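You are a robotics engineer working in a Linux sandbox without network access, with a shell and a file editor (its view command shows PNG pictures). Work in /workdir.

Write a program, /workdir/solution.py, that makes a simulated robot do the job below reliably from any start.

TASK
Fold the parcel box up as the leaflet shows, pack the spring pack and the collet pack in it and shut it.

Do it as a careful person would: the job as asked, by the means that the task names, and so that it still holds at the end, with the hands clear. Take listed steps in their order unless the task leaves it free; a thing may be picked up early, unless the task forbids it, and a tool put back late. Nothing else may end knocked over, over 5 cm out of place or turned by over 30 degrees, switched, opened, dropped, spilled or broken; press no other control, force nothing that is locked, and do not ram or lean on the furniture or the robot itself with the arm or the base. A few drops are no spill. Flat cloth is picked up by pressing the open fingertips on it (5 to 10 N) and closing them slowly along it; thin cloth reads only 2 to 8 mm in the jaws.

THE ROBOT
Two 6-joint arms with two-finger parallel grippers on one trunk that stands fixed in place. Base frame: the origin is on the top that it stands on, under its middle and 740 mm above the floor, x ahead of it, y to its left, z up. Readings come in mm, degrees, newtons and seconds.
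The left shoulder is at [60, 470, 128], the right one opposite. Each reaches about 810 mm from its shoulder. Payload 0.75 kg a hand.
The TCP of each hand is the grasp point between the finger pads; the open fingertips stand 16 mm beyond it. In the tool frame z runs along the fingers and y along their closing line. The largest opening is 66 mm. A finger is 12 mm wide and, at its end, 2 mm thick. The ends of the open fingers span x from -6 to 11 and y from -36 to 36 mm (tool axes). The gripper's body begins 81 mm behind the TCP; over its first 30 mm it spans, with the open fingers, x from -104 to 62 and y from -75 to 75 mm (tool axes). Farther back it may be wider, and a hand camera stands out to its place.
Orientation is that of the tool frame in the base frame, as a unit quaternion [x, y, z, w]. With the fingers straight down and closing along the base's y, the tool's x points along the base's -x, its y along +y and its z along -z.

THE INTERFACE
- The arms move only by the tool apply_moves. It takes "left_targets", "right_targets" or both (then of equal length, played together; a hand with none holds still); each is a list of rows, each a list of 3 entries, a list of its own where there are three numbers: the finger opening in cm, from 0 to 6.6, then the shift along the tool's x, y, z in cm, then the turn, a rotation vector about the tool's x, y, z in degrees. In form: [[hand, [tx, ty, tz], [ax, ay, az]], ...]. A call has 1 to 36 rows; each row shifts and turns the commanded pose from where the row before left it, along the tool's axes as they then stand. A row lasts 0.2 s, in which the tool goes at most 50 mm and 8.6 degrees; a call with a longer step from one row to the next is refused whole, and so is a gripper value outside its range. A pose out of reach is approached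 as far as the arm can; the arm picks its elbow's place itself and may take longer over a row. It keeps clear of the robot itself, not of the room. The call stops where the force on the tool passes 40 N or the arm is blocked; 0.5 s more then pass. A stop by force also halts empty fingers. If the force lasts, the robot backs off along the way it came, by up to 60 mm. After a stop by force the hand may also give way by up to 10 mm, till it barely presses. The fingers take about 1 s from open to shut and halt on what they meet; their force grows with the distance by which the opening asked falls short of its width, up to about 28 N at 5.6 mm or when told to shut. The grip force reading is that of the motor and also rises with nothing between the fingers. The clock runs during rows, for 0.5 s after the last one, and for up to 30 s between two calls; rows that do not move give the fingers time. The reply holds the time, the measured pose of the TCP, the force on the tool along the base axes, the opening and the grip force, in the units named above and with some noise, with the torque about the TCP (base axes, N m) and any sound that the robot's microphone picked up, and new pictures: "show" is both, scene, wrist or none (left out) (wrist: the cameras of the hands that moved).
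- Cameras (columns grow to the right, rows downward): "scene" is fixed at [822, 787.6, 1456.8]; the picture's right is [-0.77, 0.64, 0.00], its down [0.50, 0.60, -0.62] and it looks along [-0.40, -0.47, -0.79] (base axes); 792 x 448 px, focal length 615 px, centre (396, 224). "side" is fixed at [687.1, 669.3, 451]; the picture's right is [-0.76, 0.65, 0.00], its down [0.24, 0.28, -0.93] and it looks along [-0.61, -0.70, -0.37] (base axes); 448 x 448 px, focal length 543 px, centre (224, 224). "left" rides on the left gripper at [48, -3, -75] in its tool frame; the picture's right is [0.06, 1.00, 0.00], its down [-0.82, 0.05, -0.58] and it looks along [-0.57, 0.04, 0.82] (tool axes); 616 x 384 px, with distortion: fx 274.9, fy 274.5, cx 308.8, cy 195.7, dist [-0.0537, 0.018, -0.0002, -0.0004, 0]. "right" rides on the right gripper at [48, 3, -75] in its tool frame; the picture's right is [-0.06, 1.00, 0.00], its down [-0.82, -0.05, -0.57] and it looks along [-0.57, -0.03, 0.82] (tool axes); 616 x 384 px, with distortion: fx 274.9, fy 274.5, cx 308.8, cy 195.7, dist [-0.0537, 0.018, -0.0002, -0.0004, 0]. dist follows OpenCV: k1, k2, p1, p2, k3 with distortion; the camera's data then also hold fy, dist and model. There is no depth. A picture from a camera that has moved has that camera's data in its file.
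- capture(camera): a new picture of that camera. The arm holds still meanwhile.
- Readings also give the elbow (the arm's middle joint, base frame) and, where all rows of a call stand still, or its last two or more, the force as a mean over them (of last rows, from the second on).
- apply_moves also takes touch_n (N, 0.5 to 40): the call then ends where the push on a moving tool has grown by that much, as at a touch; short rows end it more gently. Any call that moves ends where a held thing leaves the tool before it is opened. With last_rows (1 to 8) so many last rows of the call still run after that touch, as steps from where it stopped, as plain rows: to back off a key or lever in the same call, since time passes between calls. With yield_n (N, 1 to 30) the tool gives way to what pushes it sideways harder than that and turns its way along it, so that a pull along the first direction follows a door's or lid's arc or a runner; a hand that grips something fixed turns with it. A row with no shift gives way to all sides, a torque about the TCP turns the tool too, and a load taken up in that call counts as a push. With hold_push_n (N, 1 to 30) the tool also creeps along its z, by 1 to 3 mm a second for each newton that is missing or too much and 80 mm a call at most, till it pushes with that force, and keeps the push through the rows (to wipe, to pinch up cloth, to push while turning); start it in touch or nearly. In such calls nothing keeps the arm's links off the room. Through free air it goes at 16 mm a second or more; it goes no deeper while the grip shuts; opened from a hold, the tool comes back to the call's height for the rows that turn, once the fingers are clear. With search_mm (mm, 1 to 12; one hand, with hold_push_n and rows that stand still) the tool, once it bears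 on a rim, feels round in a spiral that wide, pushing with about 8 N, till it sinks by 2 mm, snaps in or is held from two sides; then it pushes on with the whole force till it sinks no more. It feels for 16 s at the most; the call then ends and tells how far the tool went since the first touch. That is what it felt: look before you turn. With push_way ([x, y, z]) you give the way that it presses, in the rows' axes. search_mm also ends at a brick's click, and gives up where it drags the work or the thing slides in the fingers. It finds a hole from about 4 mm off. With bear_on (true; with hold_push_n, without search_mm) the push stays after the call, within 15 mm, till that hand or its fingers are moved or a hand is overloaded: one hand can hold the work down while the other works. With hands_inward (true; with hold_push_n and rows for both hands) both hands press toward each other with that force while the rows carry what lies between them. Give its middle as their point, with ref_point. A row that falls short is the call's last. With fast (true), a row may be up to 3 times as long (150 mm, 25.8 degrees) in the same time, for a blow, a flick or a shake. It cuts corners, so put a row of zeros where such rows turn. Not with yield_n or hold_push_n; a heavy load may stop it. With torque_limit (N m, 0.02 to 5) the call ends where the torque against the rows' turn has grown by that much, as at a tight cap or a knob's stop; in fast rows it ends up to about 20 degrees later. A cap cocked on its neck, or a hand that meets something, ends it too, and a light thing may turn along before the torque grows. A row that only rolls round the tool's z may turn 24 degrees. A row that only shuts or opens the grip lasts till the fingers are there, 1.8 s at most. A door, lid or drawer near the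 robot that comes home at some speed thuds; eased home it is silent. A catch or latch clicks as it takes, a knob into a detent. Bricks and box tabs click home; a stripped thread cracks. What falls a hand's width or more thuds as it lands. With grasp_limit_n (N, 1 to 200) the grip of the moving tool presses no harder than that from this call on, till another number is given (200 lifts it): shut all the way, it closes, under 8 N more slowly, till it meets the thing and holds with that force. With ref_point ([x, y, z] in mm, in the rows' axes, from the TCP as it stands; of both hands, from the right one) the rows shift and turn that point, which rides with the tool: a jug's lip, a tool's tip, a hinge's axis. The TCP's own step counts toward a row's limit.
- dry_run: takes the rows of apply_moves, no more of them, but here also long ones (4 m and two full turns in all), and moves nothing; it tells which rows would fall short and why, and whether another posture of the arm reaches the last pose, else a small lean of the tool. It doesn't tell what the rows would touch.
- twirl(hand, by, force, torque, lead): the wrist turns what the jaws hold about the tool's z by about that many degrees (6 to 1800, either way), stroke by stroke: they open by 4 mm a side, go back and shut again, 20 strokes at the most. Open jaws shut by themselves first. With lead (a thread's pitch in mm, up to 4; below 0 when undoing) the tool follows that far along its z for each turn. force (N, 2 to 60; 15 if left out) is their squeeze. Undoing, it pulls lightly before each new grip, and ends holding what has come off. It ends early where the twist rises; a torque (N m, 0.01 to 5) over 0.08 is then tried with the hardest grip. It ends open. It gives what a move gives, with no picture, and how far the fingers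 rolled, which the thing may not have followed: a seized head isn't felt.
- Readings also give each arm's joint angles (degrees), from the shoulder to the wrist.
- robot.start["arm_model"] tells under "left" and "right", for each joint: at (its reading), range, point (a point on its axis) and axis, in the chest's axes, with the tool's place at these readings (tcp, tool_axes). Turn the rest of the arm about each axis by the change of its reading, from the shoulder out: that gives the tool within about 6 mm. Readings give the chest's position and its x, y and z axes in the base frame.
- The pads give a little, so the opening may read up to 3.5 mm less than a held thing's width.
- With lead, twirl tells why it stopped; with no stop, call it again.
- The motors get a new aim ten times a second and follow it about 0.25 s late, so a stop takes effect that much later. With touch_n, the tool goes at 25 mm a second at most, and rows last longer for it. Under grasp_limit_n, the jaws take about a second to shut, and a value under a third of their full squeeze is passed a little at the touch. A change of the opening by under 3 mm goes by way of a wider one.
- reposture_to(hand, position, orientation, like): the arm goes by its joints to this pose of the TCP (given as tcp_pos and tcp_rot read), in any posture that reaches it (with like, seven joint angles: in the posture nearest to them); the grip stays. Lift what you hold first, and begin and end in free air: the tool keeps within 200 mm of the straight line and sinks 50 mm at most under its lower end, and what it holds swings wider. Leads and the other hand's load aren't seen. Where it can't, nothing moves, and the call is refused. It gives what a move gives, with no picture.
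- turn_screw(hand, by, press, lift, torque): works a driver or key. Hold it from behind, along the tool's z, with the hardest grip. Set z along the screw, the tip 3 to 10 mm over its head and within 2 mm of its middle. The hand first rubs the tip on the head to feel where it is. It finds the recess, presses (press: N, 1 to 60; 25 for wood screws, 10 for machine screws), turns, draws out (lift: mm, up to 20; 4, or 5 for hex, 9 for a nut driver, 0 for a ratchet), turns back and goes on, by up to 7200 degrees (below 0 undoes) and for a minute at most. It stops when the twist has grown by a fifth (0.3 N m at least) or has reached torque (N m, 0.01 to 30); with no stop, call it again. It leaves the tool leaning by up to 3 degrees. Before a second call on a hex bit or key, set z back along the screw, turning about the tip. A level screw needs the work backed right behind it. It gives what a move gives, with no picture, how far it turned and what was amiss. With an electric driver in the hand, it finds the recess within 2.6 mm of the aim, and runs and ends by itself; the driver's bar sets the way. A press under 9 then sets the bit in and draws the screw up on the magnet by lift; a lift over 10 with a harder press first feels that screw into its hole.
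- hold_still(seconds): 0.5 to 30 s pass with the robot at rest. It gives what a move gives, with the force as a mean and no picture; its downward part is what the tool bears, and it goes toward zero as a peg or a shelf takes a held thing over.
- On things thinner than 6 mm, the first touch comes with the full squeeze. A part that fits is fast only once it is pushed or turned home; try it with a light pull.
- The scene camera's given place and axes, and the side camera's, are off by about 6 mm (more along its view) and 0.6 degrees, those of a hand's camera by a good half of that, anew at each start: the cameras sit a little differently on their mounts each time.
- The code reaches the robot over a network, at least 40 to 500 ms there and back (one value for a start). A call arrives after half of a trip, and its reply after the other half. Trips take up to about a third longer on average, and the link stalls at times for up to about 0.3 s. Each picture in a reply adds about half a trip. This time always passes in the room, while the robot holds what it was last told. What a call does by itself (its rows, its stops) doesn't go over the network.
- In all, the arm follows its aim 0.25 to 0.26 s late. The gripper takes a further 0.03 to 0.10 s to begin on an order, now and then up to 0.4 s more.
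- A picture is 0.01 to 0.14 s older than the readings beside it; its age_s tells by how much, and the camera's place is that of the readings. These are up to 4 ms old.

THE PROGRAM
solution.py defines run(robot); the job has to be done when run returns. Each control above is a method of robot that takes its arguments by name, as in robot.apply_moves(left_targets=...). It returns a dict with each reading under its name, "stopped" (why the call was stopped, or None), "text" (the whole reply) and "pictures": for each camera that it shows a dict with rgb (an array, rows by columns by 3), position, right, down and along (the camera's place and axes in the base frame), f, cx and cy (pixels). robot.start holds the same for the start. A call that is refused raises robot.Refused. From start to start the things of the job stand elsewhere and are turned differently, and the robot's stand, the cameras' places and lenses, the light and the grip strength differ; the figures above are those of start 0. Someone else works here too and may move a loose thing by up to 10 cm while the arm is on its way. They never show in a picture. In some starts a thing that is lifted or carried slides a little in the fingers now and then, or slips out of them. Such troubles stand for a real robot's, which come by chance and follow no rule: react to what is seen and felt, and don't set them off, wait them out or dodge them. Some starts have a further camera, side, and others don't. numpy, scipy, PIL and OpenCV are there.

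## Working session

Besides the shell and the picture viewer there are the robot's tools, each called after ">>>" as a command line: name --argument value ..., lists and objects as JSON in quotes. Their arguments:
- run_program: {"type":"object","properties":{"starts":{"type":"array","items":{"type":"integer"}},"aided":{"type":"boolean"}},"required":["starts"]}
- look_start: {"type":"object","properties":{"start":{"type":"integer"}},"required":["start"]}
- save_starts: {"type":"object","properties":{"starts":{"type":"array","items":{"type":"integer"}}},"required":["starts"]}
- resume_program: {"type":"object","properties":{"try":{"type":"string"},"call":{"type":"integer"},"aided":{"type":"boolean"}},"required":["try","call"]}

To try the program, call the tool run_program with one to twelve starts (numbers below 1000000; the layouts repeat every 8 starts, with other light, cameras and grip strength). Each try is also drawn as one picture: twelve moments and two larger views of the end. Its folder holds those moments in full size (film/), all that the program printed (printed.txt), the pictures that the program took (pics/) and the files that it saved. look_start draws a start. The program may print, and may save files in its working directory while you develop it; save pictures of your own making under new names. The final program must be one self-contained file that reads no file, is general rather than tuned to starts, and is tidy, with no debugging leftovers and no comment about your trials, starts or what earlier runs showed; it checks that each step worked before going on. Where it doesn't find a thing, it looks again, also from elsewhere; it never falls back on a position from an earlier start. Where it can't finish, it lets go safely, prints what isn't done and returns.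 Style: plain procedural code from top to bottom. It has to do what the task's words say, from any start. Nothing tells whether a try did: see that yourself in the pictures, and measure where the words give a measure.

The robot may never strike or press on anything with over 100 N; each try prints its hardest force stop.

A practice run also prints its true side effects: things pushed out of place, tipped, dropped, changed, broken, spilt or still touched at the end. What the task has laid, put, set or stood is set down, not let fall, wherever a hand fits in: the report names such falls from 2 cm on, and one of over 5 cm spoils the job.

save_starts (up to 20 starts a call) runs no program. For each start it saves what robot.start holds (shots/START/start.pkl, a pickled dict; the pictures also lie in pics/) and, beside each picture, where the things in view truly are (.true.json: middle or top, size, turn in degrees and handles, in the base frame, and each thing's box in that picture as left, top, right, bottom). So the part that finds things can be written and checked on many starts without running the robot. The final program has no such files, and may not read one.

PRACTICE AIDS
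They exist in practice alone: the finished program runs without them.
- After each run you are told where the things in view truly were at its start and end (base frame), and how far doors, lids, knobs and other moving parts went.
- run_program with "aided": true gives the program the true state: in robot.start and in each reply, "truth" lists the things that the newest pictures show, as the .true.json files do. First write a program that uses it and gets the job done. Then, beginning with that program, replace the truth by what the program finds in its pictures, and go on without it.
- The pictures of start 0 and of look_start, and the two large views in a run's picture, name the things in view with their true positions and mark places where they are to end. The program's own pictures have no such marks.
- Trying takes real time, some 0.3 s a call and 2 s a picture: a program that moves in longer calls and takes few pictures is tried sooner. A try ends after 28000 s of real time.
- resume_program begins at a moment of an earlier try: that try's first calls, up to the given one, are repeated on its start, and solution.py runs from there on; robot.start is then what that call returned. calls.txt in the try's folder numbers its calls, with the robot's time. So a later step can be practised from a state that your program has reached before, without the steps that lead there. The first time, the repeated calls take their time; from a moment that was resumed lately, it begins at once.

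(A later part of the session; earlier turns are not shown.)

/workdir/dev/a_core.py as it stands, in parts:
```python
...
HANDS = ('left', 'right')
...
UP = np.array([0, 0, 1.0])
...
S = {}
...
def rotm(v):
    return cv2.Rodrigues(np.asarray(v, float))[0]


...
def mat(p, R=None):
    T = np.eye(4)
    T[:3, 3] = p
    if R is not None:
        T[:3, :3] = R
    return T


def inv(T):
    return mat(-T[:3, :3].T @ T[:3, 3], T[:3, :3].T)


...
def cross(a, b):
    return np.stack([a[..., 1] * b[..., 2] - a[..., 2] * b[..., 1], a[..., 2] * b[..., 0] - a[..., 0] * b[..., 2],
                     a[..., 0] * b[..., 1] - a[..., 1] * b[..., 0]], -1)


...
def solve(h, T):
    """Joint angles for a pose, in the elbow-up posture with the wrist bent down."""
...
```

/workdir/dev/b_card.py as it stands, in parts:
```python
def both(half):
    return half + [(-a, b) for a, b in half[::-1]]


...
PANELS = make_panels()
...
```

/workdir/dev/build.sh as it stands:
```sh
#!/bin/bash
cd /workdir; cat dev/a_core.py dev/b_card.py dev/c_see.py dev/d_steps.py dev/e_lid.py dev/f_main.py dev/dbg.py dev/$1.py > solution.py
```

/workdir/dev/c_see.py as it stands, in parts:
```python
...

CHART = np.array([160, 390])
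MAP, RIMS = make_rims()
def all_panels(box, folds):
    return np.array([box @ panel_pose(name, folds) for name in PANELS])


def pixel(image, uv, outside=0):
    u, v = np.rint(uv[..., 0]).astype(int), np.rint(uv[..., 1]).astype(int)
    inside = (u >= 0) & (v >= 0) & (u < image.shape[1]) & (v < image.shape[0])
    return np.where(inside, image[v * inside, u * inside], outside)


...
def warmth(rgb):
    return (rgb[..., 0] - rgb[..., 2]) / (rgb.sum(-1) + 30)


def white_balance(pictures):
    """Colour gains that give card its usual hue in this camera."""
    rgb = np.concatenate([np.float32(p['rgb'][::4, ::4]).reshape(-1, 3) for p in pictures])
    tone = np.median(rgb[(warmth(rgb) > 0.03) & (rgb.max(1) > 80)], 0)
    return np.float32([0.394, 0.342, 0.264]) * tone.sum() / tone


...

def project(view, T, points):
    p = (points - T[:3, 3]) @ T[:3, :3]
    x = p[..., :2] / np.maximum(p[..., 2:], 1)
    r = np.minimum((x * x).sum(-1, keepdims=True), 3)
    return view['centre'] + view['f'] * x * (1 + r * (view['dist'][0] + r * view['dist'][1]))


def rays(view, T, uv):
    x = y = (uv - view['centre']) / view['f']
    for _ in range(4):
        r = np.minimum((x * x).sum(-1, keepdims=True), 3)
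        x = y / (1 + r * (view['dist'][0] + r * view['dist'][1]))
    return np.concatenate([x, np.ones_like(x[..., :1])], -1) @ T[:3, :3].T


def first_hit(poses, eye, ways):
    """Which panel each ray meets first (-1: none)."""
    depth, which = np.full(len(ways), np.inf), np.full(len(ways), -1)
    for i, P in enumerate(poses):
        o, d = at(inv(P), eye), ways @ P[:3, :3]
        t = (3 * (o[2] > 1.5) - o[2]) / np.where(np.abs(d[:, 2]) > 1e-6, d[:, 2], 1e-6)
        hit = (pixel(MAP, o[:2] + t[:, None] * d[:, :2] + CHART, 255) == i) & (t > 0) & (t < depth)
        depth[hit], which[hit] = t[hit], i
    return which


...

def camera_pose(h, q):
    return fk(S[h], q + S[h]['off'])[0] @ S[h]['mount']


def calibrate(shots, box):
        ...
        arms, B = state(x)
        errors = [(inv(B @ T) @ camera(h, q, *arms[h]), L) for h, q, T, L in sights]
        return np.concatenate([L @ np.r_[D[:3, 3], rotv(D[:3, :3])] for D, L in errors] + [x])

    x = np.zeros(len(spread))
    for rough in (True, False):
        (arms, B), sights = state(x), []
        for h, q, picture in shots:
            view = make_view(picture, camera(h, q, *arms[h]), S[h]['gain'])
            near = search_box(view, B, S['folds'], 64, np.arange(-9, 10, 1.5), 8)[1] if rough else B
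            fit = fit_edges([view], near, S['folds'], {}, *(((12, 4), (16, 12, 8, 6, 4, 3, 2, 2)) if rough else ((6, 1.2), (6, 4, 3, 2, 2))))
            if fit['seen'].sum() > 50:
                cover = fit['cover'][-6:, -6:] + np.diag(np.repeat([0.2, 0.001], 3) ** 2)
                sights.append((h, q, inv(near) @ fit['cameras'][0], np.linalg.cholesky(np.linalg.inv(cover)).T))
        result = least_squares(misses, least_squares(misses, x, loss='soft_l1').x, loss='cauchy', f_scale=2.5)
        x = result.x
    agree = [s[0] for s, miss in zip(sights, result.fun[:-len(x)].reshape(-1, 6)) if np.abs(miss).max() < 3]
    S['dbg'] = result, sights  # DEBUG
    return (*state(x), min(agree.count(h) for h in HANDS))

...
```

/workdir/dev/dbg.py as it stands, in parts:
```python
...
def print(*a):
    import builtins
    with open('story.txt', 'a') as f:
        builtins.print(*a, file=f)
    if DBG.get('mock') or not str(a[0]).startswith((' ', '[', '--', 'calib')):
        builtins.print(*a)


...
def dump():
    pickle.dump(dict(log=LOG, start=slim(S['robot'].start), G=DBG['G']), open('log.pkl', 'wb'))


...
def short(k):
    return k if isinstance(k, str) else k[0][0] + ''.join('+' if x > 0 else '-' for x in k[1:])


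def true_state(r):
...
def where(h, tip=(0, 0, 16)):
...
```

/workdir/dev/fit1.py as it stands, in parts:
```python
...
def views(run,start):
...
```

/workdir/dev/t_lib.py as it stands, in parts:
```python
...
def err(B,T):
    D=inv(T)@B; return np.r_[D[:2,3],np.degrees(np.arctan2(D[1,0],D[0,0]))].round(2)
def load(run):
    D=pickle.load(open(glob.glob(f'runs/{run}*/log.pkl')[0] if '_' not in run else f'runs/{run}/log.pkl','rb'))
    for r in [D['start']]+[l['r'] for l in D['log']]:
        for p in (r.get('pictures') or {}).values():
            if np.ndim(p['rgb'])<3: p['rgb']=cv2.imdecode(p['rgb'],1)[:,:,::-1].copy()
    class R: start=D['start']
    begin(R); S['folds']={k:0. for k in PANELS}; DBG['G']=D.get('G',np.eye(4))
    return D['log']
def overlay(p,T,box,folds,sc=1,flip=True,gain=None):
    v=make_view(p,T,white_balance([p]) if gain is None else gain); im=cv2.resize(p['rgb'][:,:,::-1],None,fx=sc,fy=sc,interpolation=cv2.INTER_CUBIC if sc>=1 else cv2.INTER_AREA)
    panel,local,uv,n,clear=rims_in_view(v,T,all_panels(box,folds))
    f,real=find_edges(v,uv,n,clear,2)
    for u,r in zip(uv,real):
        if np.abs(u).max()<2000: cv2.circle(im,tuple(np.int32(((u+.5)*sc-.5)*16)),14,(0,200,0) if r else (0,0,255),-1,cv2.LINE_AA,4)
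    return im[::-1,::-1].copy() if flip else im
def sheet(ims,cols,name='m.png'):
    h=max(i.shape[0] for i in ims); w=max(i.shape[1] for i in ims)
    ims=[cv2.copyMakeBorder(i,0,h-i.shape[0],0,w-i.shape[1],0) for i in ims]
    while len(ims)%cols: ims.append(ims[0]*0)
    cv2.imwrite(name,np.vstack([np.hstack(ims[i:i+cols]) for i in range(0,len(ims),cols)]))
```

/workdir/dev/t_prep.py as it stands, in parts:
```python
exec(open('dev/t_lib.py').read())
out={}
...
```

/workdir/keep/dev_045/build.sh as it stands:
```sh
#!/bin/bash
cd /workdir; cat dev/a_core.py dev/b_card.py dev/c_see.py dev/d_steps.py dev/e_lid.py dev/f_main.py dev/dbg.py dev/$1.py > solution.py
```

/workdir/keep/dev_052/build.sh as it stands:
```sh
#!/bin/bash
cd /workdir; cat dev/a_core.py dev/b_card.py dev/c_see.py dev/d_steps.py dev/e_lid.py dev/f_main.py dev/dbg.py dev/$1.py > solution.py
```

View /workdir/m.png

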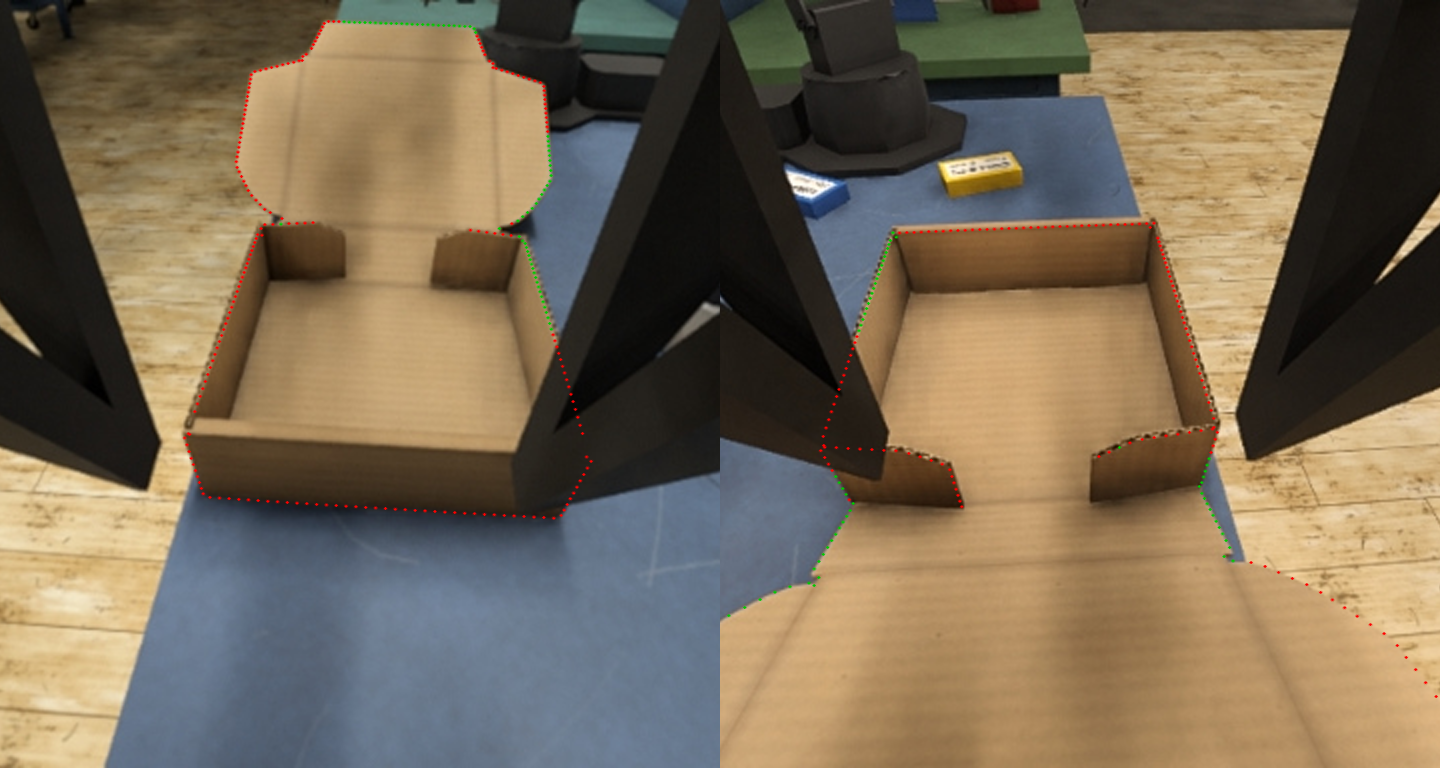

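```bash
cd /workdir; cat > dev/mk_looks.py <<'E'
"""mk_looks.py run...: cache the looks of these runs (pictures, cameras, expected and true state) in cache/."""
import sys,os; sys.path.insert(0,'dev')
from t_lib import *
os.makedirs('cache',exist_ok=True)
for run in sys.argv[1:]:
    L=load(run); out=[]; shots={h:[] for h in HANDS}; known={k:0. for k in PANELS}; before=dict(known)
    for i,l in enumerate(L):
        if l['box'] is None: continue
        S['box']=l['box']; B,f,_=true_state(l['r']); f={k:v for k,v in f.items() if k}
        known.update(f)
        if l['left']['gain'] is None:
            for h in HANDS:
                if h in l['r']['pictures']: shots[h].append((l[h]['q'],l['r']['pictures'][h]))
        if l['tag']=='look' and 'expected' in l:
            truth=dict(known)
            for k in PANELS:
                if k not in f:
                    for m in L[i+1:i+25]:
                        g=true_state(m['r'])[1]
                        if k in g:
                            if k[0]=='side' and k in l['creases']: truth[k]=known[k]=g[k]
                            break
                    if k[0]=='side' and k in l['creases'] and abs(truth[k]-l['expected'][0][k])>8 : truth[k]=np.nan
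            out.append(dict(n=i+1,B=B,truth=truth,sure=set(f),before=before,expected=l['expected'],creases=l['creases'],pics={h:l['r']['pictures'][h] for h in HANDS},cams={h:l[h]['cam'] for h in HANDS},gain={h:l[h]['gain'] for h in HANDS}))
            before={k:(v if v==v else l['expected'][0][k]) for k,v in truth.items()}
    pickle.dump(dict(looks=out,shots=shots),open(f'cache/{run}.pkl','wb')); print(run,len(out),len(shots['left']))
E
python3 dev/mk_looks.py 053_start32 053_start33 053_start35 053_start37 $(ls -d runs/04[19]_* runs/038_* | cut -d/ -f2) 050_start31 052_start31 2>&1 | tail -20
cat > dev/t_x.py <<'E'
import sys; sys.path.insert(0,'dev')
from t_lib import *
ims=[]
for run in ['053_start32','053_start33','053_start35','053_start37','049_start31','049_start24']:
    D=pickle.load(open(f'cache/{run}.pkl','rb'))
    for h in HANDS:
        P=[p for q,p in D['shots'][h]]; g=white_balance(P)
        rgb=np.concatenate([np.float32(p['rgb'][::4, ::4]).reshape(-1, 3) for p in P]); tone=np.median(rgb[(warmth(rgb) > 0.03) & (rgb.max(1) > 80)], 0)
        mx=np.max([cv2.GaussianBlur(np.float32(p['rgb']),(0,0),1).max(2) for p in P],0)/tone[0]
        print(run,h,tone,np.percentile(mx,[5,10,15,20,25,30,35,40]).round(2)*100)
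        ims.append(cv2.applyColorMap(np.uint8(np.clip(mx*255,0,255))[::2,::2],cv2.COLORMAP_JET))
sheet(ims,4)
E
python3 dev/t_x.py
```

```text
053_start32 23 7
053_start33 24 7
053_start35 7 7
053_start37 22 7
038_start24 14 7
038_start27 20 7
038_start29 22 7
038_start31 13 7
041_start24 17 7
041_start29 15 7
041_start31 18 7
049_start24 6 7
049_start29 5 7
049_start31 17 7
050_start31 14 0
052_start31 3 0
053_start32 left [179. 150. 111.] [ 18.  20.  22.  23.  31.  82.  94. 102.]
053_start32 right [201. 175. 133.] [ 16.  17.  19.  23.  31.  87. 103. 107.]
053_start33 left [186. 162. 123.] [ 20.  27.  32.  38.  48.  95. 100. 102.]
053_start33 right [220. 188. 146.] [20. 21. 23. 32. 49. 87. 96. 99.]
053_start35 left [203. 174. 135.] [ 28.  30.  37.  42.  51. 101. 105. 107.]
053_start35 right [209. 185. 145.] [ 21.  23.  25.  37.  51. 100. 103. 104.]
053_start37 left [195. 166. 121.] [19. 21. 22. 26. 32. 75. 92. 98.]
053_start37 right [226. 187. 135.] [ 20.  21.  24.  31.  37.  96.  99. 101.]
049_start31 left [221. 201. 159.] [ 19.  21.  24.  29.  37.  90. 101. 104.]
049_start31 right [204. 184. 146.] [ 27.  30.  31.  43.  55.  90.  97. 103.]
049_start24 left [214. 183. 139.] [ 31.  33.  36.  41.  49.  99. 103. 106.]
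049_start24 right [212. 190. 150.] [ 18.  22.  24.  29.  42.  90. 103. 107.]
```

View /workdir/m.png

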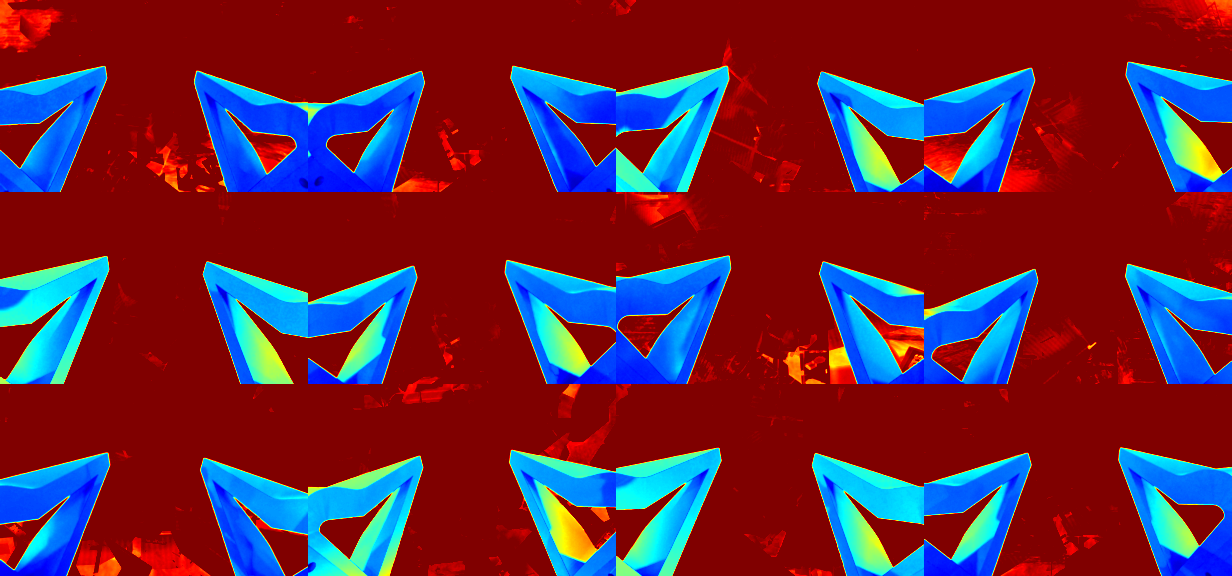

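```bash
cd /workdir; cat > dev/t_x.py <<'E'
import sys; sys.path.insert(0,'dev')
from t_lib import *
D=pickle.load(open('cache/053_start33.pkl','rb')); ims=[]
for n,h,x,y in [(153,'left',250,150),(163,'left',250,150),(239,'left',215,170),(239,'right',290,95),(340,'left',220,60),(353,'left',220,130)]:
    l=[l for l in D['looks'] if l['n']==n][0]; im=l['pics'][h]['rgb'][::-1,::-1,::-1]
    ims.append(cv2.resize(im[y:y+130,x:x+140],None,fx=3.4,fy=3.4,interpolation=cv2.INTER_CUBIC))
sheet(ims,3)
E
python3 dev/t_x.py
```

```text
(no output)
```

View /workdir/m.png

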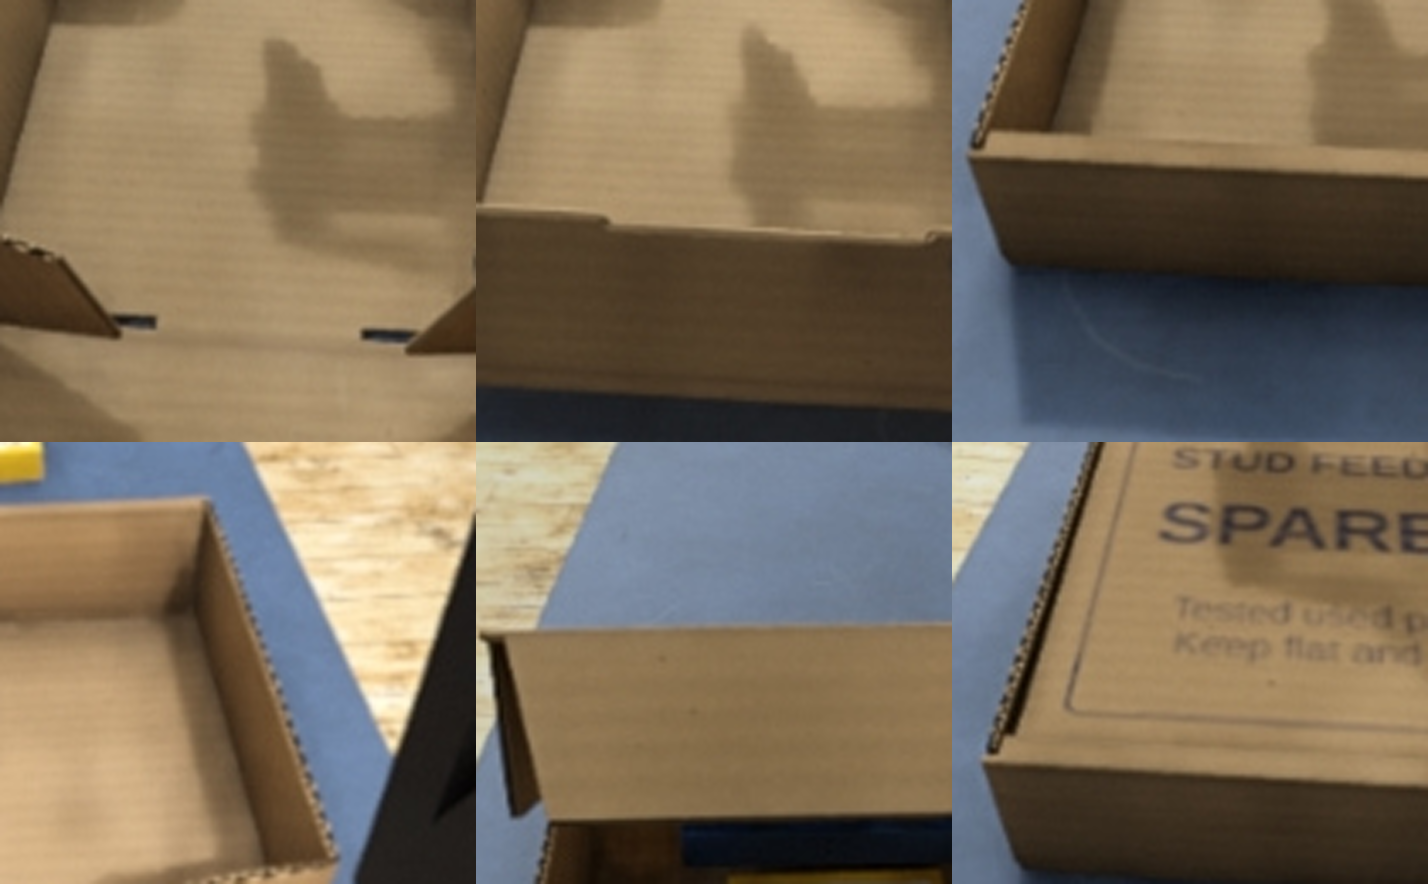

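```bash
cd /workdir; cp dev/c_see.py keep/c_see_v1.py; python3 - <<'E'
p='dev/c_see.py'; s=open(p).read()
a=s.index('def white_balance'); b=s.index('def project')
s=s[:a]+'''def camera_traits(pictures):
    """Colour gains that give card its usual tone in this camera, and the pixels that its own fingers leave free."""
    rgb = np.float32([cv2.GaussianBlur(p['rgb'], (0, 0), 1) for p in pictures])
    gain = np.float32([200, 174, 134]) / np.median(rgb[(warmth(rgb) > 0.03) & (rgb.max(-1) > 80)], 0)
    fingers = np.uint8((rgb * gain).max((0, 3)) < 140) * (len(pictures) > 1)
    return gain, cv2.dilate(cv2.morphologyEx(np.uint8(fingers), cv2.MORPH_OPEN, np.ones((7, 7))), np.ones((9, 9))) == 0


def make_view(picture, T, gain, free):
    """A picture with its camera, and maps of what looks like card and what like the bench."""
    rgb = cv2.GaussianBlur(np.float32(picture['rgb']) * gain, (0, 0), 0.7)
    return dict(T=T, rgb=rgb, f=np.array([picture['f'], picture.get('fy', picture['f'])]), centre=np.array([picture['cx'], picture['cy']]),
                dist=picture.get('dist', np.zeros(5)), free=free, card=free & (warmth(rgb) > 0.05), bench=free & (warmth(rgb) < -0.04))


'''+s[b:]
a=s.index('def first_hit'); b=s.index('def camera_pose')
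s=s[:a]+'''def depth_along(poses, eye, ways):
    """How far along each ray, in its own lengths, the first panel lies."""
    eyes, ways = np.einsum('pi,pij->pj', eye - poses[:, :3, 3], poses[:, :3, :3]), ways @ poses[:, :3, :3]
    t = (1.5 - eyes[:, 2:]) / np.where(np.abs(ways[..., 2]) > 1e-6, ways[..., 2], 1e-6)
    hit = pixel(MAP, eyes[:, None, :2] + t[..., None] * ways[..., :2] + CHART, 255) == np.arange(len(poses))[:, None]
    return np.where(hit & (t > 0), t, np.inf).min(0)


def rim_points(poses, panel, local):
    return np.einsum('nij,nj->ni', poses[panel, :3, :3], local) + poses[panel, :3, 3]


def outline(view, T, poses, rims=RIMS):
    """The rim points that should show as edges: their panel, place on it, pixel, way out in the picture, and whether no card lies beyond."""
    panel, eye, cut = rims[:, 0].astype(int), T[:3, 3], rims[:, 5] > 0
    middle, out = np.c_[rims[:, 1:3], np.full(len(rims), 1.5)], np.c_[rims[:, 3:5], np.zeros(len(rims))]
    sight = middle - np.einsum('pi,pij->pj', eye - poses[:, :3, 3], poses[:, :3, :3])[panel]
    aside = cross(cross(out, UP), sight)
    aside *= (np.sign((aside * out).sum(1)) / np.linalg.norm(aside, axis=1))[:, None]
    local = middle + 1.5 * np.where(cut[:, None], np.sign(aside) * UP, aside)
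    points, ahead, beyond = (rim_points(poses, panel, p) for p in (local, local + cross(out, UP), local + 2.5 * aside))
    uv, distance = project(view, T, points), np.linalg.norm(sight, axis=1)
    normal = (project(view, T, ahead) - uv)[:, ::-1] * [1, -1]
    normal *= (np.sign(((project(view, T, beyond) - uv) * normal).sum(1)) / (np.linalg.norm(normal, axis=1) + 1e-9))[:, None]
    before, behind = ((depth_along(poses, eye, p - eye) - 1) * distance for p in (points, beyond))
    keep = ((points - eye) @ T[:3, 2] > 30) & (pixel(view['free'], uv) > 0) & (before > -5) & (behind > np.where(cut, -5, 15))
    return panel[keep], local[keep], uv[keep], normal[keep], np.isinf(behind[keep])


def find_edges(view, uv, normal, width):
    """The likeliest edge of card along each normal, and how surely it is one (0 to 1)."""
    steps = np.arange(-width - 2, width + 2.1, 0.5)
    line = uv[:, None] + steps[:, None] * normal[:, None]
    rgb = np.mean([cv2.remap(view['rgb'], np.float32(line + s * normal[:, None, ::-1] * [1, -1]), None, cv2.INTER_LINEAR, borderMode=cv2.BORDER_REPLICATE)
                   for s in (-2, -1, 0, 1, 2)], 0)
    warm, change = warmth(rgb), (rgb[:, 3:-5] - rgb[:, 5:-3]) / (rgb[:, 4:-4].mean(2, keepdims=True) + 30)
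    cooler = np.clip((warm[:, :-8] - warm[:, 8:] - 0.04) / 0.08, 0, 1) * (warm[:, 8:] < 0.05)
    strength = 2.5 * cooler * (change[..., 0] - change[..., 2]) + (1 - cooler) * np.abs(change.mean(2))
    sound = (warm[:, :-8] > 0.05) & pixel(view['free'], line[:, 4:-4])
    best = np.clip((strength * sound * (1 - 0.5 * (steps[4:-4] / width) ** 2)).argmax(1), 1, strength.shape[1] - 2)
    before, peak, after = (strength[np.arange(len(uv)), best + i] for i in (-1, 0, 1))
    shift = steps[4:-4][best] + np.clip(0.25 * (after - before) / np.maximum(2 * peak - before - after, 1e-3), -0.5, 0.5)
    return shift, sound[np.arange(len(uv)), best] * (peak >= np.maximum(before, after)) * np.clip((peak - 0.03) / 0.2, 0, 1)


def support(views, box, folds, width=2.5):
    """How well the views bear out this state of the box, and how many edge points they should show."""
    poses, scores = all_panels(box, folds), []
    for view in views:
        _, _, uv, normal, _ = outline(view, view['T'], poses)
        if len(uv):
            scores += list(find_edges(view, uv, normal, width)[1] - 0.25 - 0.5 * pixel(view['bench'], uv - (width + 1) * normal))
    return sum(scores), len(scores)


def shifted(box, a, b, turn):
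    return box @ mat([a, b, 0], rotm([0, 0, turn]))


def search_box(views, box, folds, reach, turns, margin):
    """The place near box where most of its outline has card inside and bench outside, and how much of it does."""
    grid = np.arange(-reach, reach + 1, margin)
    shifts = np.stack(np.meshgrid(grid, grid, [0]), -1).reshape(-1, 1, 3)
    best = -1e9, box
    for turn in np.radians(turns):
        B, score = shifted(box, 0, 0, turn), 0
        poses = all_panels(B, folds)
        for view in views:
            panel, local, _, normal, clear = outline({**view, 'free': view['free'] | True}, view['T'], poses, RIMS[::3])
            points, normal = rim_points(poses, panel, local)[clear], normal[clear]
            uv = project(view, view['T'], points + shifts)
            step = normal * (margin * view['f'][0] / np.linalg.norm(points - view['T'][:3, 3], axis=1))[:, None]
            score = score + ((pixel(view['card'], uv - step) & pixel(view['bench'], uv + step)) - pixel(view['bench'], uv - step)).sum(1)
        if score.max() > best[0]:
            best = score.max(), mat(shifts[score.argmax(), 0]) @ B
    return best


def fit_edges(views, box, folds, loose, slack, widths):
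    """Fit the box's place, the loose creases (name: degrees) and the cameras (slack: mm, degrees) to the edges in the views."""
    names = [n for n in loose if n in PANELS]
    spread = np.r_[np.array(loose.get('box', (0, 0)))[[0, 0, 1]] * [1, 1, np.pi / 180], [loose[n] for n in names],
                   np.tile(np.repeat([slack[0], np.radians(slack[1])], 3), len(views))]

    def state(x):
        x = x * spread
        return (shifted(box, *x[:3]), {**folds, **{n: folds[n] + d for n, d in zip(names, x[3:])}},
                [v['T'] @ mat(c[:3], rotm(c[3:])) for v, c in zip(views, x[3 + len(names):].reshape(-1, 6))])

    def offsets(x):
        B, angles, cameras = state(x)
        poses = all_panels(B, angles)
        return np.concatenate([((project(v, T, rim_points(poses, panel, local)) - uv) * normal).sum(1)
                               for v, T, (panel, local, uv, normal, _) in zip(views, cameras, rims)])

    x, unit_steps = np.zeros(len(spread)), np.eye(len(spread))
    for width in widths:
        B, angles, cameras = state(x)
        rims = [outline(v, T, all_panels(B, angles)) for v, T in zip(views, cameras)]
        shift, sure = np.concatenate([find_edges(v, uv, normal, width) for v, (_, _, uv, normal, _) in zip(views, rims) if len(uv)] + [np.zeros((2, 0))], 1)
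        J = np.column_stack([offsets(x + 0.01 * e) / 0.01 for e in unit_steps])
        step, noise = np.zeros(len(x)), max(0.7, width / 4)
        for scale in (3, 2, 1, 1):
            weight = sure / (1 + ((J @ step - shift) / noise / scale) ** 2) ** 2 / (2 * noise) ** 2
            H = J.T @ (J * weight[:, None]) + unit_steps
            step = np.linalg.solve(H, J.T @ (weight * shift) - x)
        x += step
    B, angles, cameras = state(x)
    return dict(box=B, folds=angles, cameras=cameras, cover=np.linalg.inv(H) * np.outer(spread, spread),
                seen=sure[np.abs(J @ step - shift) < 1.2].sum(), expected=len(sure))


'''+s[b:]
s=s.replace("S[h]['gain'])\n            near = search_box(view,","*S[h]['traits'])\n            near = search_box([view],").replace("fit['seen'].sum() > 50","fit['seen'] > 50")
a=s.index('def rays('); b=s.index('def depth_along')
s=s[:a]+s[b:]
open(p,'w').write(s)
p='dev/t_lib.py'; s=open(p).read()
a=s.index('def overlay'); b=s.index('def sheet')
s=s[:a]+'''def overlay(v,T,box,folds,sc=1,flip=True):
    im=cv2.resize(np.uint8(np.clip(v['rgb'][:,:,::-1],0,255)),None,fx=sc,fy=sc,interpolation=cv2.INTER_CUBIC if sc>=1 else cv2.INTER_AREA)
    panel,local,uv,n,clear=outline(v,T,all_panels(box,folds))
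    f,real=find_edges(v,uv,n,2.5) if len(uv) else ([],[])
    for u,r,d,k in zip(uv,real,f,n):
        cv2.circle(im,tuple(np.int32(((u+.5)*sc-.5)*16)),14,(0,int(255*r),int(255*(1-r))),-1,cv2.LINE_AA,4)
    return im[::-1,::-1].copy() if flip else im
def cached(run):
    D=pickle.load(open(f'cache/{run}.pkl','rb'))
    shots=D['shots'] if D['shots']['left'] else pickle.load(open('cache/049_start31.pkl','rb'))['shots']
    tr={h:camera_traits([p for q,p in shots[h]]) for h in HANDS}
    for l in D['looks']: l['views']=[make_view(l['pics'][h],l['cams'][h],*tr[h]) for h in HANDS]
    return D['looks']
'''+s[b:]
open(p,'w').write(s)
E
cat > dev/t_ov.py <<'E'
"""t_ov.py run:entry,... [scale]: overlay of the true state on the wrist pictures of cached looks."""
import sys; sys.path.insert(0,'dev')
from t_lib import *
ims=[]; sc=float(sys.argv[2]) if len(sys.argv)>2 else 2
for a in sys.argv[1].split(','):
    run,n=a.split(':'); l=[l for l in cached(run) if l['n']==int(n)][0]
    f={k:v if v==v else l['expected'][0][k] for k,v in l['truth'].items()}
    for v in l['views']: ims.append(overlay(v,v['T'],l['B'],f,sc)[:,int(130*sc):int(490*sc)])
sheet(ims,2 if len(ims)<3 else 4)
E
dev/build.sh exp10; python3 dev/t_ov.py 053_start37:232 2
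```

```text
(no output)
```

View /workdir/m.png

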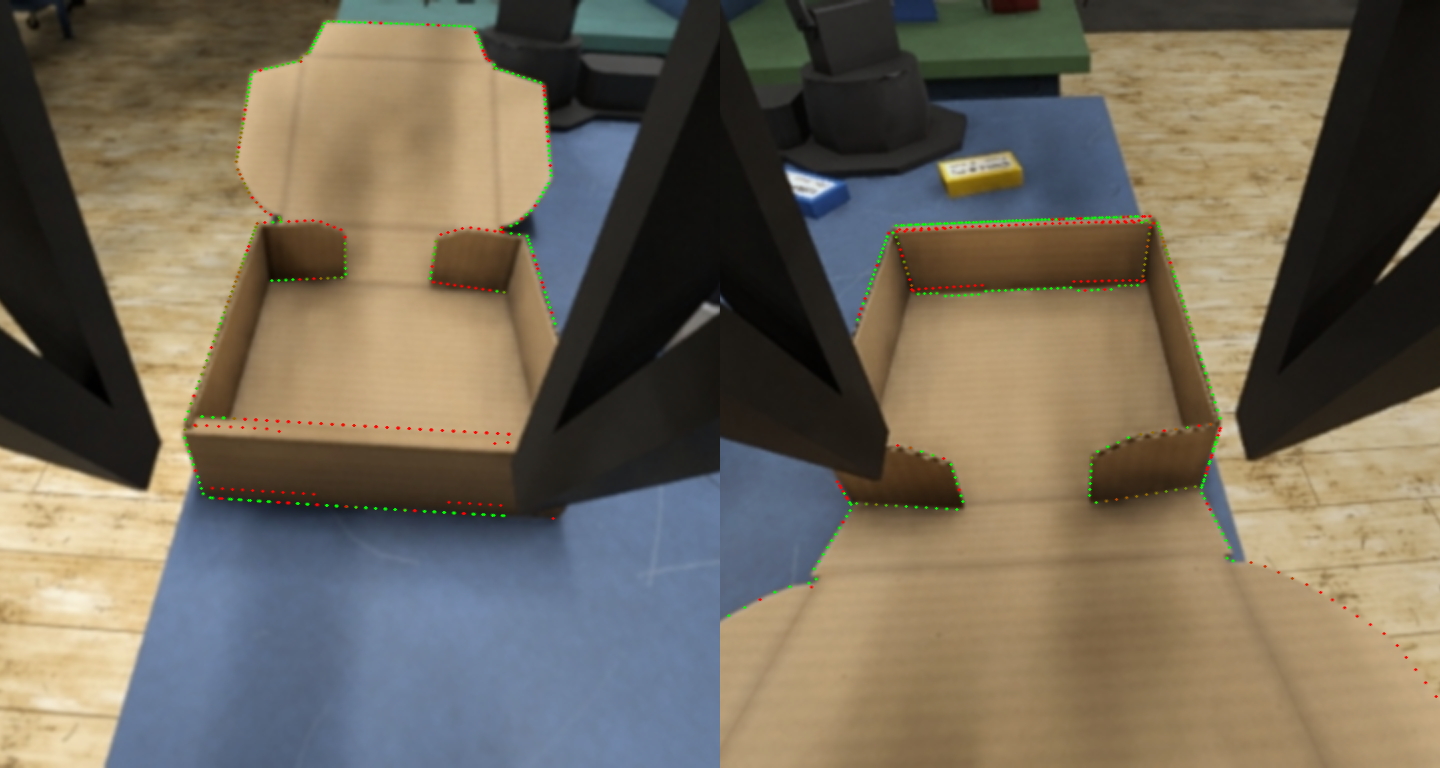

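```bash
cd /workdir; python3 - <<'E'
p='dev/c_see.py'; s=open(p).read()
s=s.replace("(before > -5) & (behind > np.where(cut, -5, 15))","(before > -2) & (behind > np.where(cut, -2, 15))")
a=s.index("    sound = (warm[:, :-8] > 0.05)"); b=s.index("def support")
s=s[:a]+'''    before, peak, after, steps = strength[:, :-2], strength[:, 1:-1], strength[:, 2:], steps[5:-5]
    sound = (peak >= np.maximum(before, after)) & (warm[:, :-10] > 0.05) & pixel(view['free'], line[:, 5:-5])
    best = np.arange(len(uv)), (peak * sound * (1 - 0.5 * (steps / width) ** 2)).argmax(1)
    shift = steps + 0.25 * (after - before) / np.maximum(2 * peak - before - after, 1e-3) * sound
    return shift[best], np.clip((peak * sound - 0.03) / 0.2, 0, 1)[best]


'''+s[b:]
s=s.replace("steps = np.arange(-width - 2, width + 2.1, 0.5)","steps = np.arange(-width - 2.5, width + 2.6, 0.5)")
open(p,'w').write(s)
E
cat > dev/t_look.py <<'E'
"""t_look.py [runs]: errors of the look on cached looks."""
import sys,os; sys.path.insert(0,'dev')
from t_lib import *
runs=sys.argv[1:] or sorted(f[:-4] for f in os.listdir('cache'))
from multiprocessing import Pool
def one(run):
    out=[]
    for l in cached(run):
        if l['B'] is None: continue
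        t=time.process_time(); folds,box=l['expected']
        fit=eval(os.environ.get('FIT',"fit_edges(l['views'], box, folds, {'box': (10, 3), **dict.fromkeys(l['creases'], 12)}, (0.5, 0.1), (12, 8, 6, 4, 3, 2, 2))"),globals(),locals())
        e=err(fit['box'],l['B']); ea={k:fit['folds'][k]-l['truth'][k] for k in l['creases']}
        sc,n=support(l['views'],fit['box'],fit['folds'])
        out.append((run,l['n'],e,ea,sc/max(n,1),time.process_time()-t,l['truth']['inner']>80,err(l['B'],box),{k:l['truth'][k] for k in ea}))
    return out
R=sum(Pool(2).map(one,runs),[])
for run,n,e,ea,q,t,lat,mv,tr in R:
    if np.abs(e[:2]).max()>float(os.environ.get('TOL',2.2)) or abs(e[2])>.9 or any(abs(v)>6 for v in ea.values()) or q<.25:
        print(run,n,e,f'q{q:.2f}','mv',mv.round(),*[f'{short(k)}:{tr[k]:.0f}{v:+.0f}' for k,v in ea.items()])
for lat in (False,True):
    E=np.array([r[2] for r in R if r[6]==lat and np.abs(r[2]).max()<6]); print(lat,len(E),'mean',E.mean(0).round(2).tolist(),'sd',E.std(0).round(2).tolist(),'q',np.percentile([r[4] for r in R if r[6]==lat],[5,50,95]).round(2).tolist())
print('time',np.mean([r[5] for r in R]))
E
dev/build.sh exp10; time python3 dev/t_look.py
```

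```text
038_start24 183 [-0.6  0.9  0.3] q0.52 mv [-1.  0. -0.] top:6+53 front:23-5
038_start24 204 [-0.8  1.   0. ] q0.53 mv [ 0. -7.  0.] top:7+68 front:13-8
038_start27 186 [-0.2 -0.9  0.3] q0.52 mv [-1.  3. -0.] top:50+11 front:19-2
038_start27 196 [0.4 0.1 0. ] q0.41 mv [0. 0. 0.] top:44+29 front:48-0
038_start27 264 [-2.4 13.3  1. ] q0.13 mv [ -7. -42.  -1.] front:55+38
038_start27 309 [0.2 7.2 0.1] q0.21 mv [ -5. -34.  -1.] front:55+24
038_start29 184 [-2.  52.1  0. ] q-0.11 mv [ -2. -45.  -0.] front:51+32
038_start29 195 [ 0.3  3.5 -0. ] q0.53 mv [ 2. -0. -0.]
038_start31 163 [-1.4  0.7  0.3] q0.60 mv [-0. -1. -0.] top:8+53 front:22-5
038_start31 184 [-1.4  2.2 -0.1] q0.61 mv [-0. -8. -0.] top:8+63 front:11-5
041_start31 195 [-1.5 10.6  0.1] q0.32 mv [ 1. -9. -0.] top:54+17 front:1-5
049_start31 166 [-1.1  1.8  0.3] q0.54 mv [ 4. -2.  0.] top:62+12 front:1-7
050_start31 167 [  22.9 -100.6   -4.2] q-0.26 mv [-23. 103.   2.] back:24+0 lid:-2-5
053_start32 142 [-0.4  1.1  0. ] q0.40 mv [ 2. -3.  0.] top:61+20 front:1-15
053_start32 276 [-0.2 -0.1 -0. ] q0.49 mv [ 0.  0. -0.] flap:61+7 back:25+1 lid:-1-1
053_start33 153 [-1.1  5.5  0.2] q0.41 mv [ 0. -3. -0.] top:62+7 front:1-2
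053_start37 272 [ 0.1  0.  -0.2] q0.54 mv [-0.  1.  0.] flap:60+8 back:24+0 lid:0-0
053_start37 346 [-3.5  1.4 -0. ] q0.61 mv [-1.  3. -1.] back:90+3 lid:91-6
False 179 mean [-0.24, 0.33, 0.02] sd [0.46, 0.61, 0.14] q [0.46, 0.56, 0.68]
True 56 mean [-0.29, 0.19, -0.07] sd [0.51, 0.39, 0.12] q [0.45, 0.55, 0.61]
time 0.12786580977500006
real	0m22.959s
user	0m42.009s
sys	0m1.050s
```

```bash
cd /workdir; python3 dev/t_ov.py 053_start33:153,053_start33:163 1.3
```

```text
(no output)
```

View /workdir/m.png

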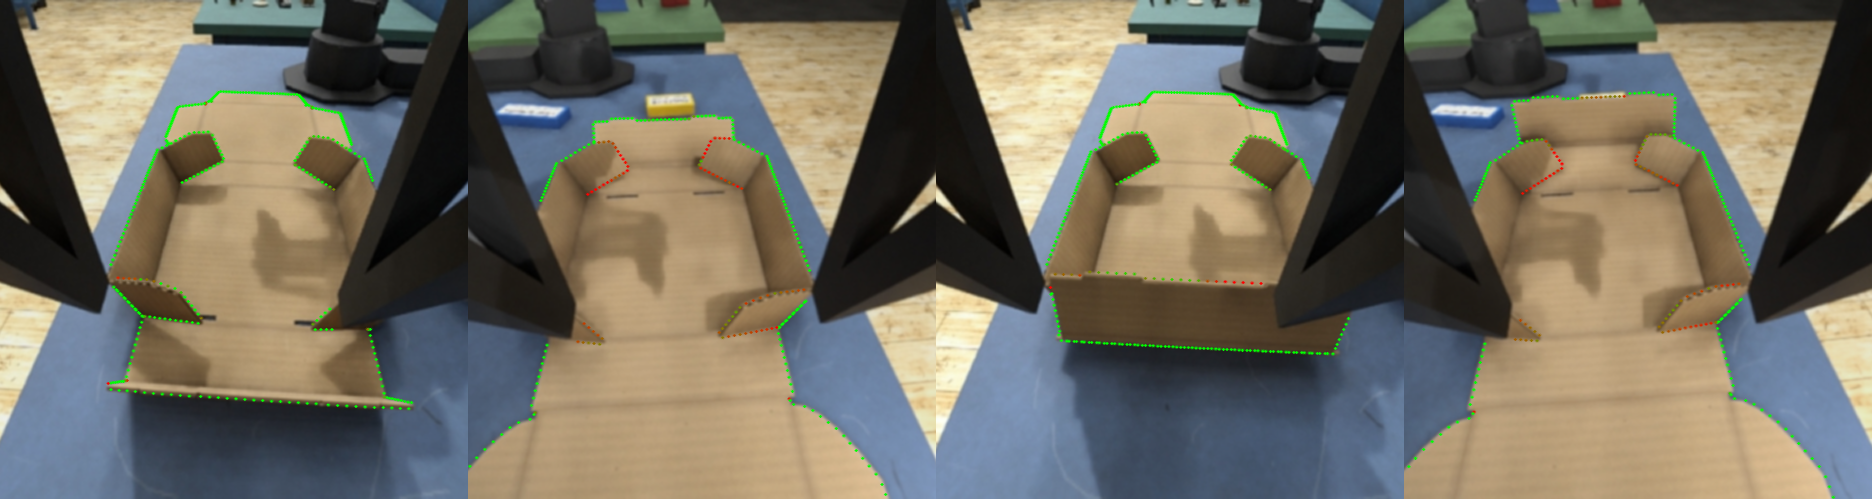

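```bash
cd /workdir; python3 - <<'E'
p='dev/c_see.py'; s=open(p).read()
s=s.replace("def fit_edges(views, box, folds, loose, slack, widths):","def fit_edges(views, box, folds, loose, slack, widths, used=RIMS):")
s=s.replace("rims = [outline(v, T, all_panels(B, angles)) for","rims = [outline(v, T, all_panels(B, angles), used) for")
s=s.replace("def camera_pose(h, q):",'''def hangs_on(name, creases):
    return name is not None and (name in creases or hangs_on(PANELS[name][0], creases))


def fit_state(views, box, folds, creases):
    """The box's place and these creases' angles, sought from a guess: how well the views bear them out, and both."""
    firm = RIMS[~np.array([hangs_on(name, creases) for name in PANELS])[RIMS[:, 0].astype(int)]]
    box = fit_edges(views, box, folds, {'box': (10, 3)}, (0.3, 0.06), (12, 8, 5, 3), firm if len(firm) > 200 else RIMS)['box']
    for span in (150, 20)[:len(creases) + 1]:
        for name in creases:
            angles = [a for a in folds[name] + np.arange(-150, 151, 5) if -8 < a < 130 and abs(a - folds[name]) <= span]
            folds = max(({**folds, name: a} for a in angles), key=lambda f: support(views, box, f, 3)[0] - 0.08 * abs(f[name] - folds[name]))
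        fit = fit_edges(views, box, folds, {'box': (5, 2), **dict.fromkeys(creases, 6)}, (0.5, 0.1), (4, 3, 2))
        box, folds = fit['box'], fit['folds']
    score, points = support(views, box, folds)
    return score / max(points, 150), box, folds


def locate(views, box, guesses, creases):
    """The best fit from any of these guesses at the folds: at first near the box's last place, then far and wide."""
    best = -1, box, guesses[0]
    for reach in (0, 130):
        for folds in guesses:
            near = search_box(views, box, folds, reach, range(-24, 25, 3), 7)[1] if reach else box
            best = max(best, fit_state(views, near, folds, creases), key=lambda fit: fit[0])
            if best[0] > SURE:
                return best
    return best


def camera_pose(h, q):''')
s=s.replace("CHART = np.array","SURE = 0.45\nCHART = np.array")
open(p,'w').write(s)
p='dev/t_look.py'; s=open(p).read()
s=s.replace('''        fit=eval(os.environ.get('FIT',"fit_edges(l['views'], box, folds, {'box': (10, 3), **dict.fromkeys(l['creases'], 12)}, (0.5, 0.1), (12, 8, 6, 4, 3, 2, 2))"),globals(),locals())
''','''        cr=list(l['creases'])
        if cr==['front']: cr=['front','top','inner']
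        cr=[k for k in PANELS if k in cr]; l['creases']=cr
        if os.environ.get('SHIFT'):
            rs=np.random.RandomState(l['n']); box=shifted(box,*rs.uniform(-1,1,3)*np.array([1,1,.003])*float(os.environ['SHIFT']))
        gs=[folds,l['before']] if cr else [folds]
        if os.environ.get('SWAP'): gs=gs[-1:]
        q,B,f=locate(l['views'],box,gs,cr); fit=dict(box=B,folds=f)
''')
open(p,'w').write(s)
E
dev/build.sh exp10; time python3 dev/t_look.py
```

```text
038_start24 183 [-0.6  1.   0.3] q0.52 mv [-1.  0. -0.] front:23-5 top:6+53
038_start24 204 [-0.8  1.   0. ] q0.53 mv [ 0. -7.  0.] front:13-8 top:7+68
038_start27 39 [ 0.1  0.2 -0. ] q0.49 mv [-1.  1. -0.] s+:68+37
038_start27 186 [-0.3 -0.9  0.3] q0.51 mv [-1.  3. -0.] front:19-2 top:50+10
038_start27 264 [-0.9 -3.2  0.3] q0.42 mv [ -7. -42.  -1.] front:55-4 top:51+2 inner:14+1
038_start29 39 [-0.3  0.2 -0.1] q0.46 mv [-2.  1.  0.] s+:68+39
038_start29 184 [-1.8  0.8  0.1] q0.45 mv [ -2. -45.  -0.] front:51-0 top:68+30 inner:9-13
038_start29 195 [ 0.3  3.7 -0. ] q0.53 mv [ 2. -0. -0.]
038_start31 68 [-0.3  0.  -0.1] q0.47 mv [ 2. -1. -0.] s-:67+46
038_start31 163 [-1.4  0.8  0.3] q0.60 mv [-0. -1. -0.] front:22-5 top:8+54
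038_start31 184 [-1.4  2.1 -0.1] q0.61 mv [-0. -8. -0.] front:11-5 top:8+63
041_start29 40 [-0.4  0.4 -0.1] q0.46 mv [-0.  0.  0.] s+:68+38
049_start31 94 [-0.5  0.   0.2] q0.48 mv [ 2. -1. -0.] s-:67+46
049_start31 166 [-0.5  2.8  0.2] q0.56 mv [ 4. -2.  0.] front:1+1 top:62+5
050_start31 48 [-0.1  0.1 -0.2] q0.48 mv [0. 0. 0.] front:90-10 top:83+13 inner:96-4
053_start32 142 [-0.3  1.9 -0. ] q0.40 mv [ 2. -3.  0.] front:1-11 top:61+18
053_start32 196 [-0.2 -0.3  0.1] q0.49 mv [-0.  0. -0.] front:90-11 top:80+19 inner:99-10
053_start33 153 [-0.8  2.4  0.3] q0.55 mv [ 0. -3. -0.] front:1-0 top:62+6
053_start33 207 [-0.4  0.  -0. ] q0.54 mv [-0.  1.  0.] front:90-10 top:83+22 inner:96-13
053_start33 286 [-0.2  0.1  0. ] q0.56 mv [-1.  2.  0.] back:23+1 lid:2-2 flap:60+7
053_start37 200 [-0.4  0.1 -0.1] q0.54 mv [ 0. -2.  0.] front:90-11 top:85+13 inner:95-5
053_start37 272 [ 0.1  0.1 -0.2] q0.54 mv [-0.  1.  0.] back:24+0 lid:0+0 flap:60+11
False 183 mean [-0.24, 0.32, 0.02] sd [0.47, 0.58, 0.14] q [0.47, 0.56, 0.68]
True 57 mean [-0.22, 0.18, -0.06] sd [0.26, 0.38, 0.12] q [0.46, 0.54, 0.66]
time 0.5713134256874997
real	1m23.059s
user	2m29.614s
sys	0m0.895s
```

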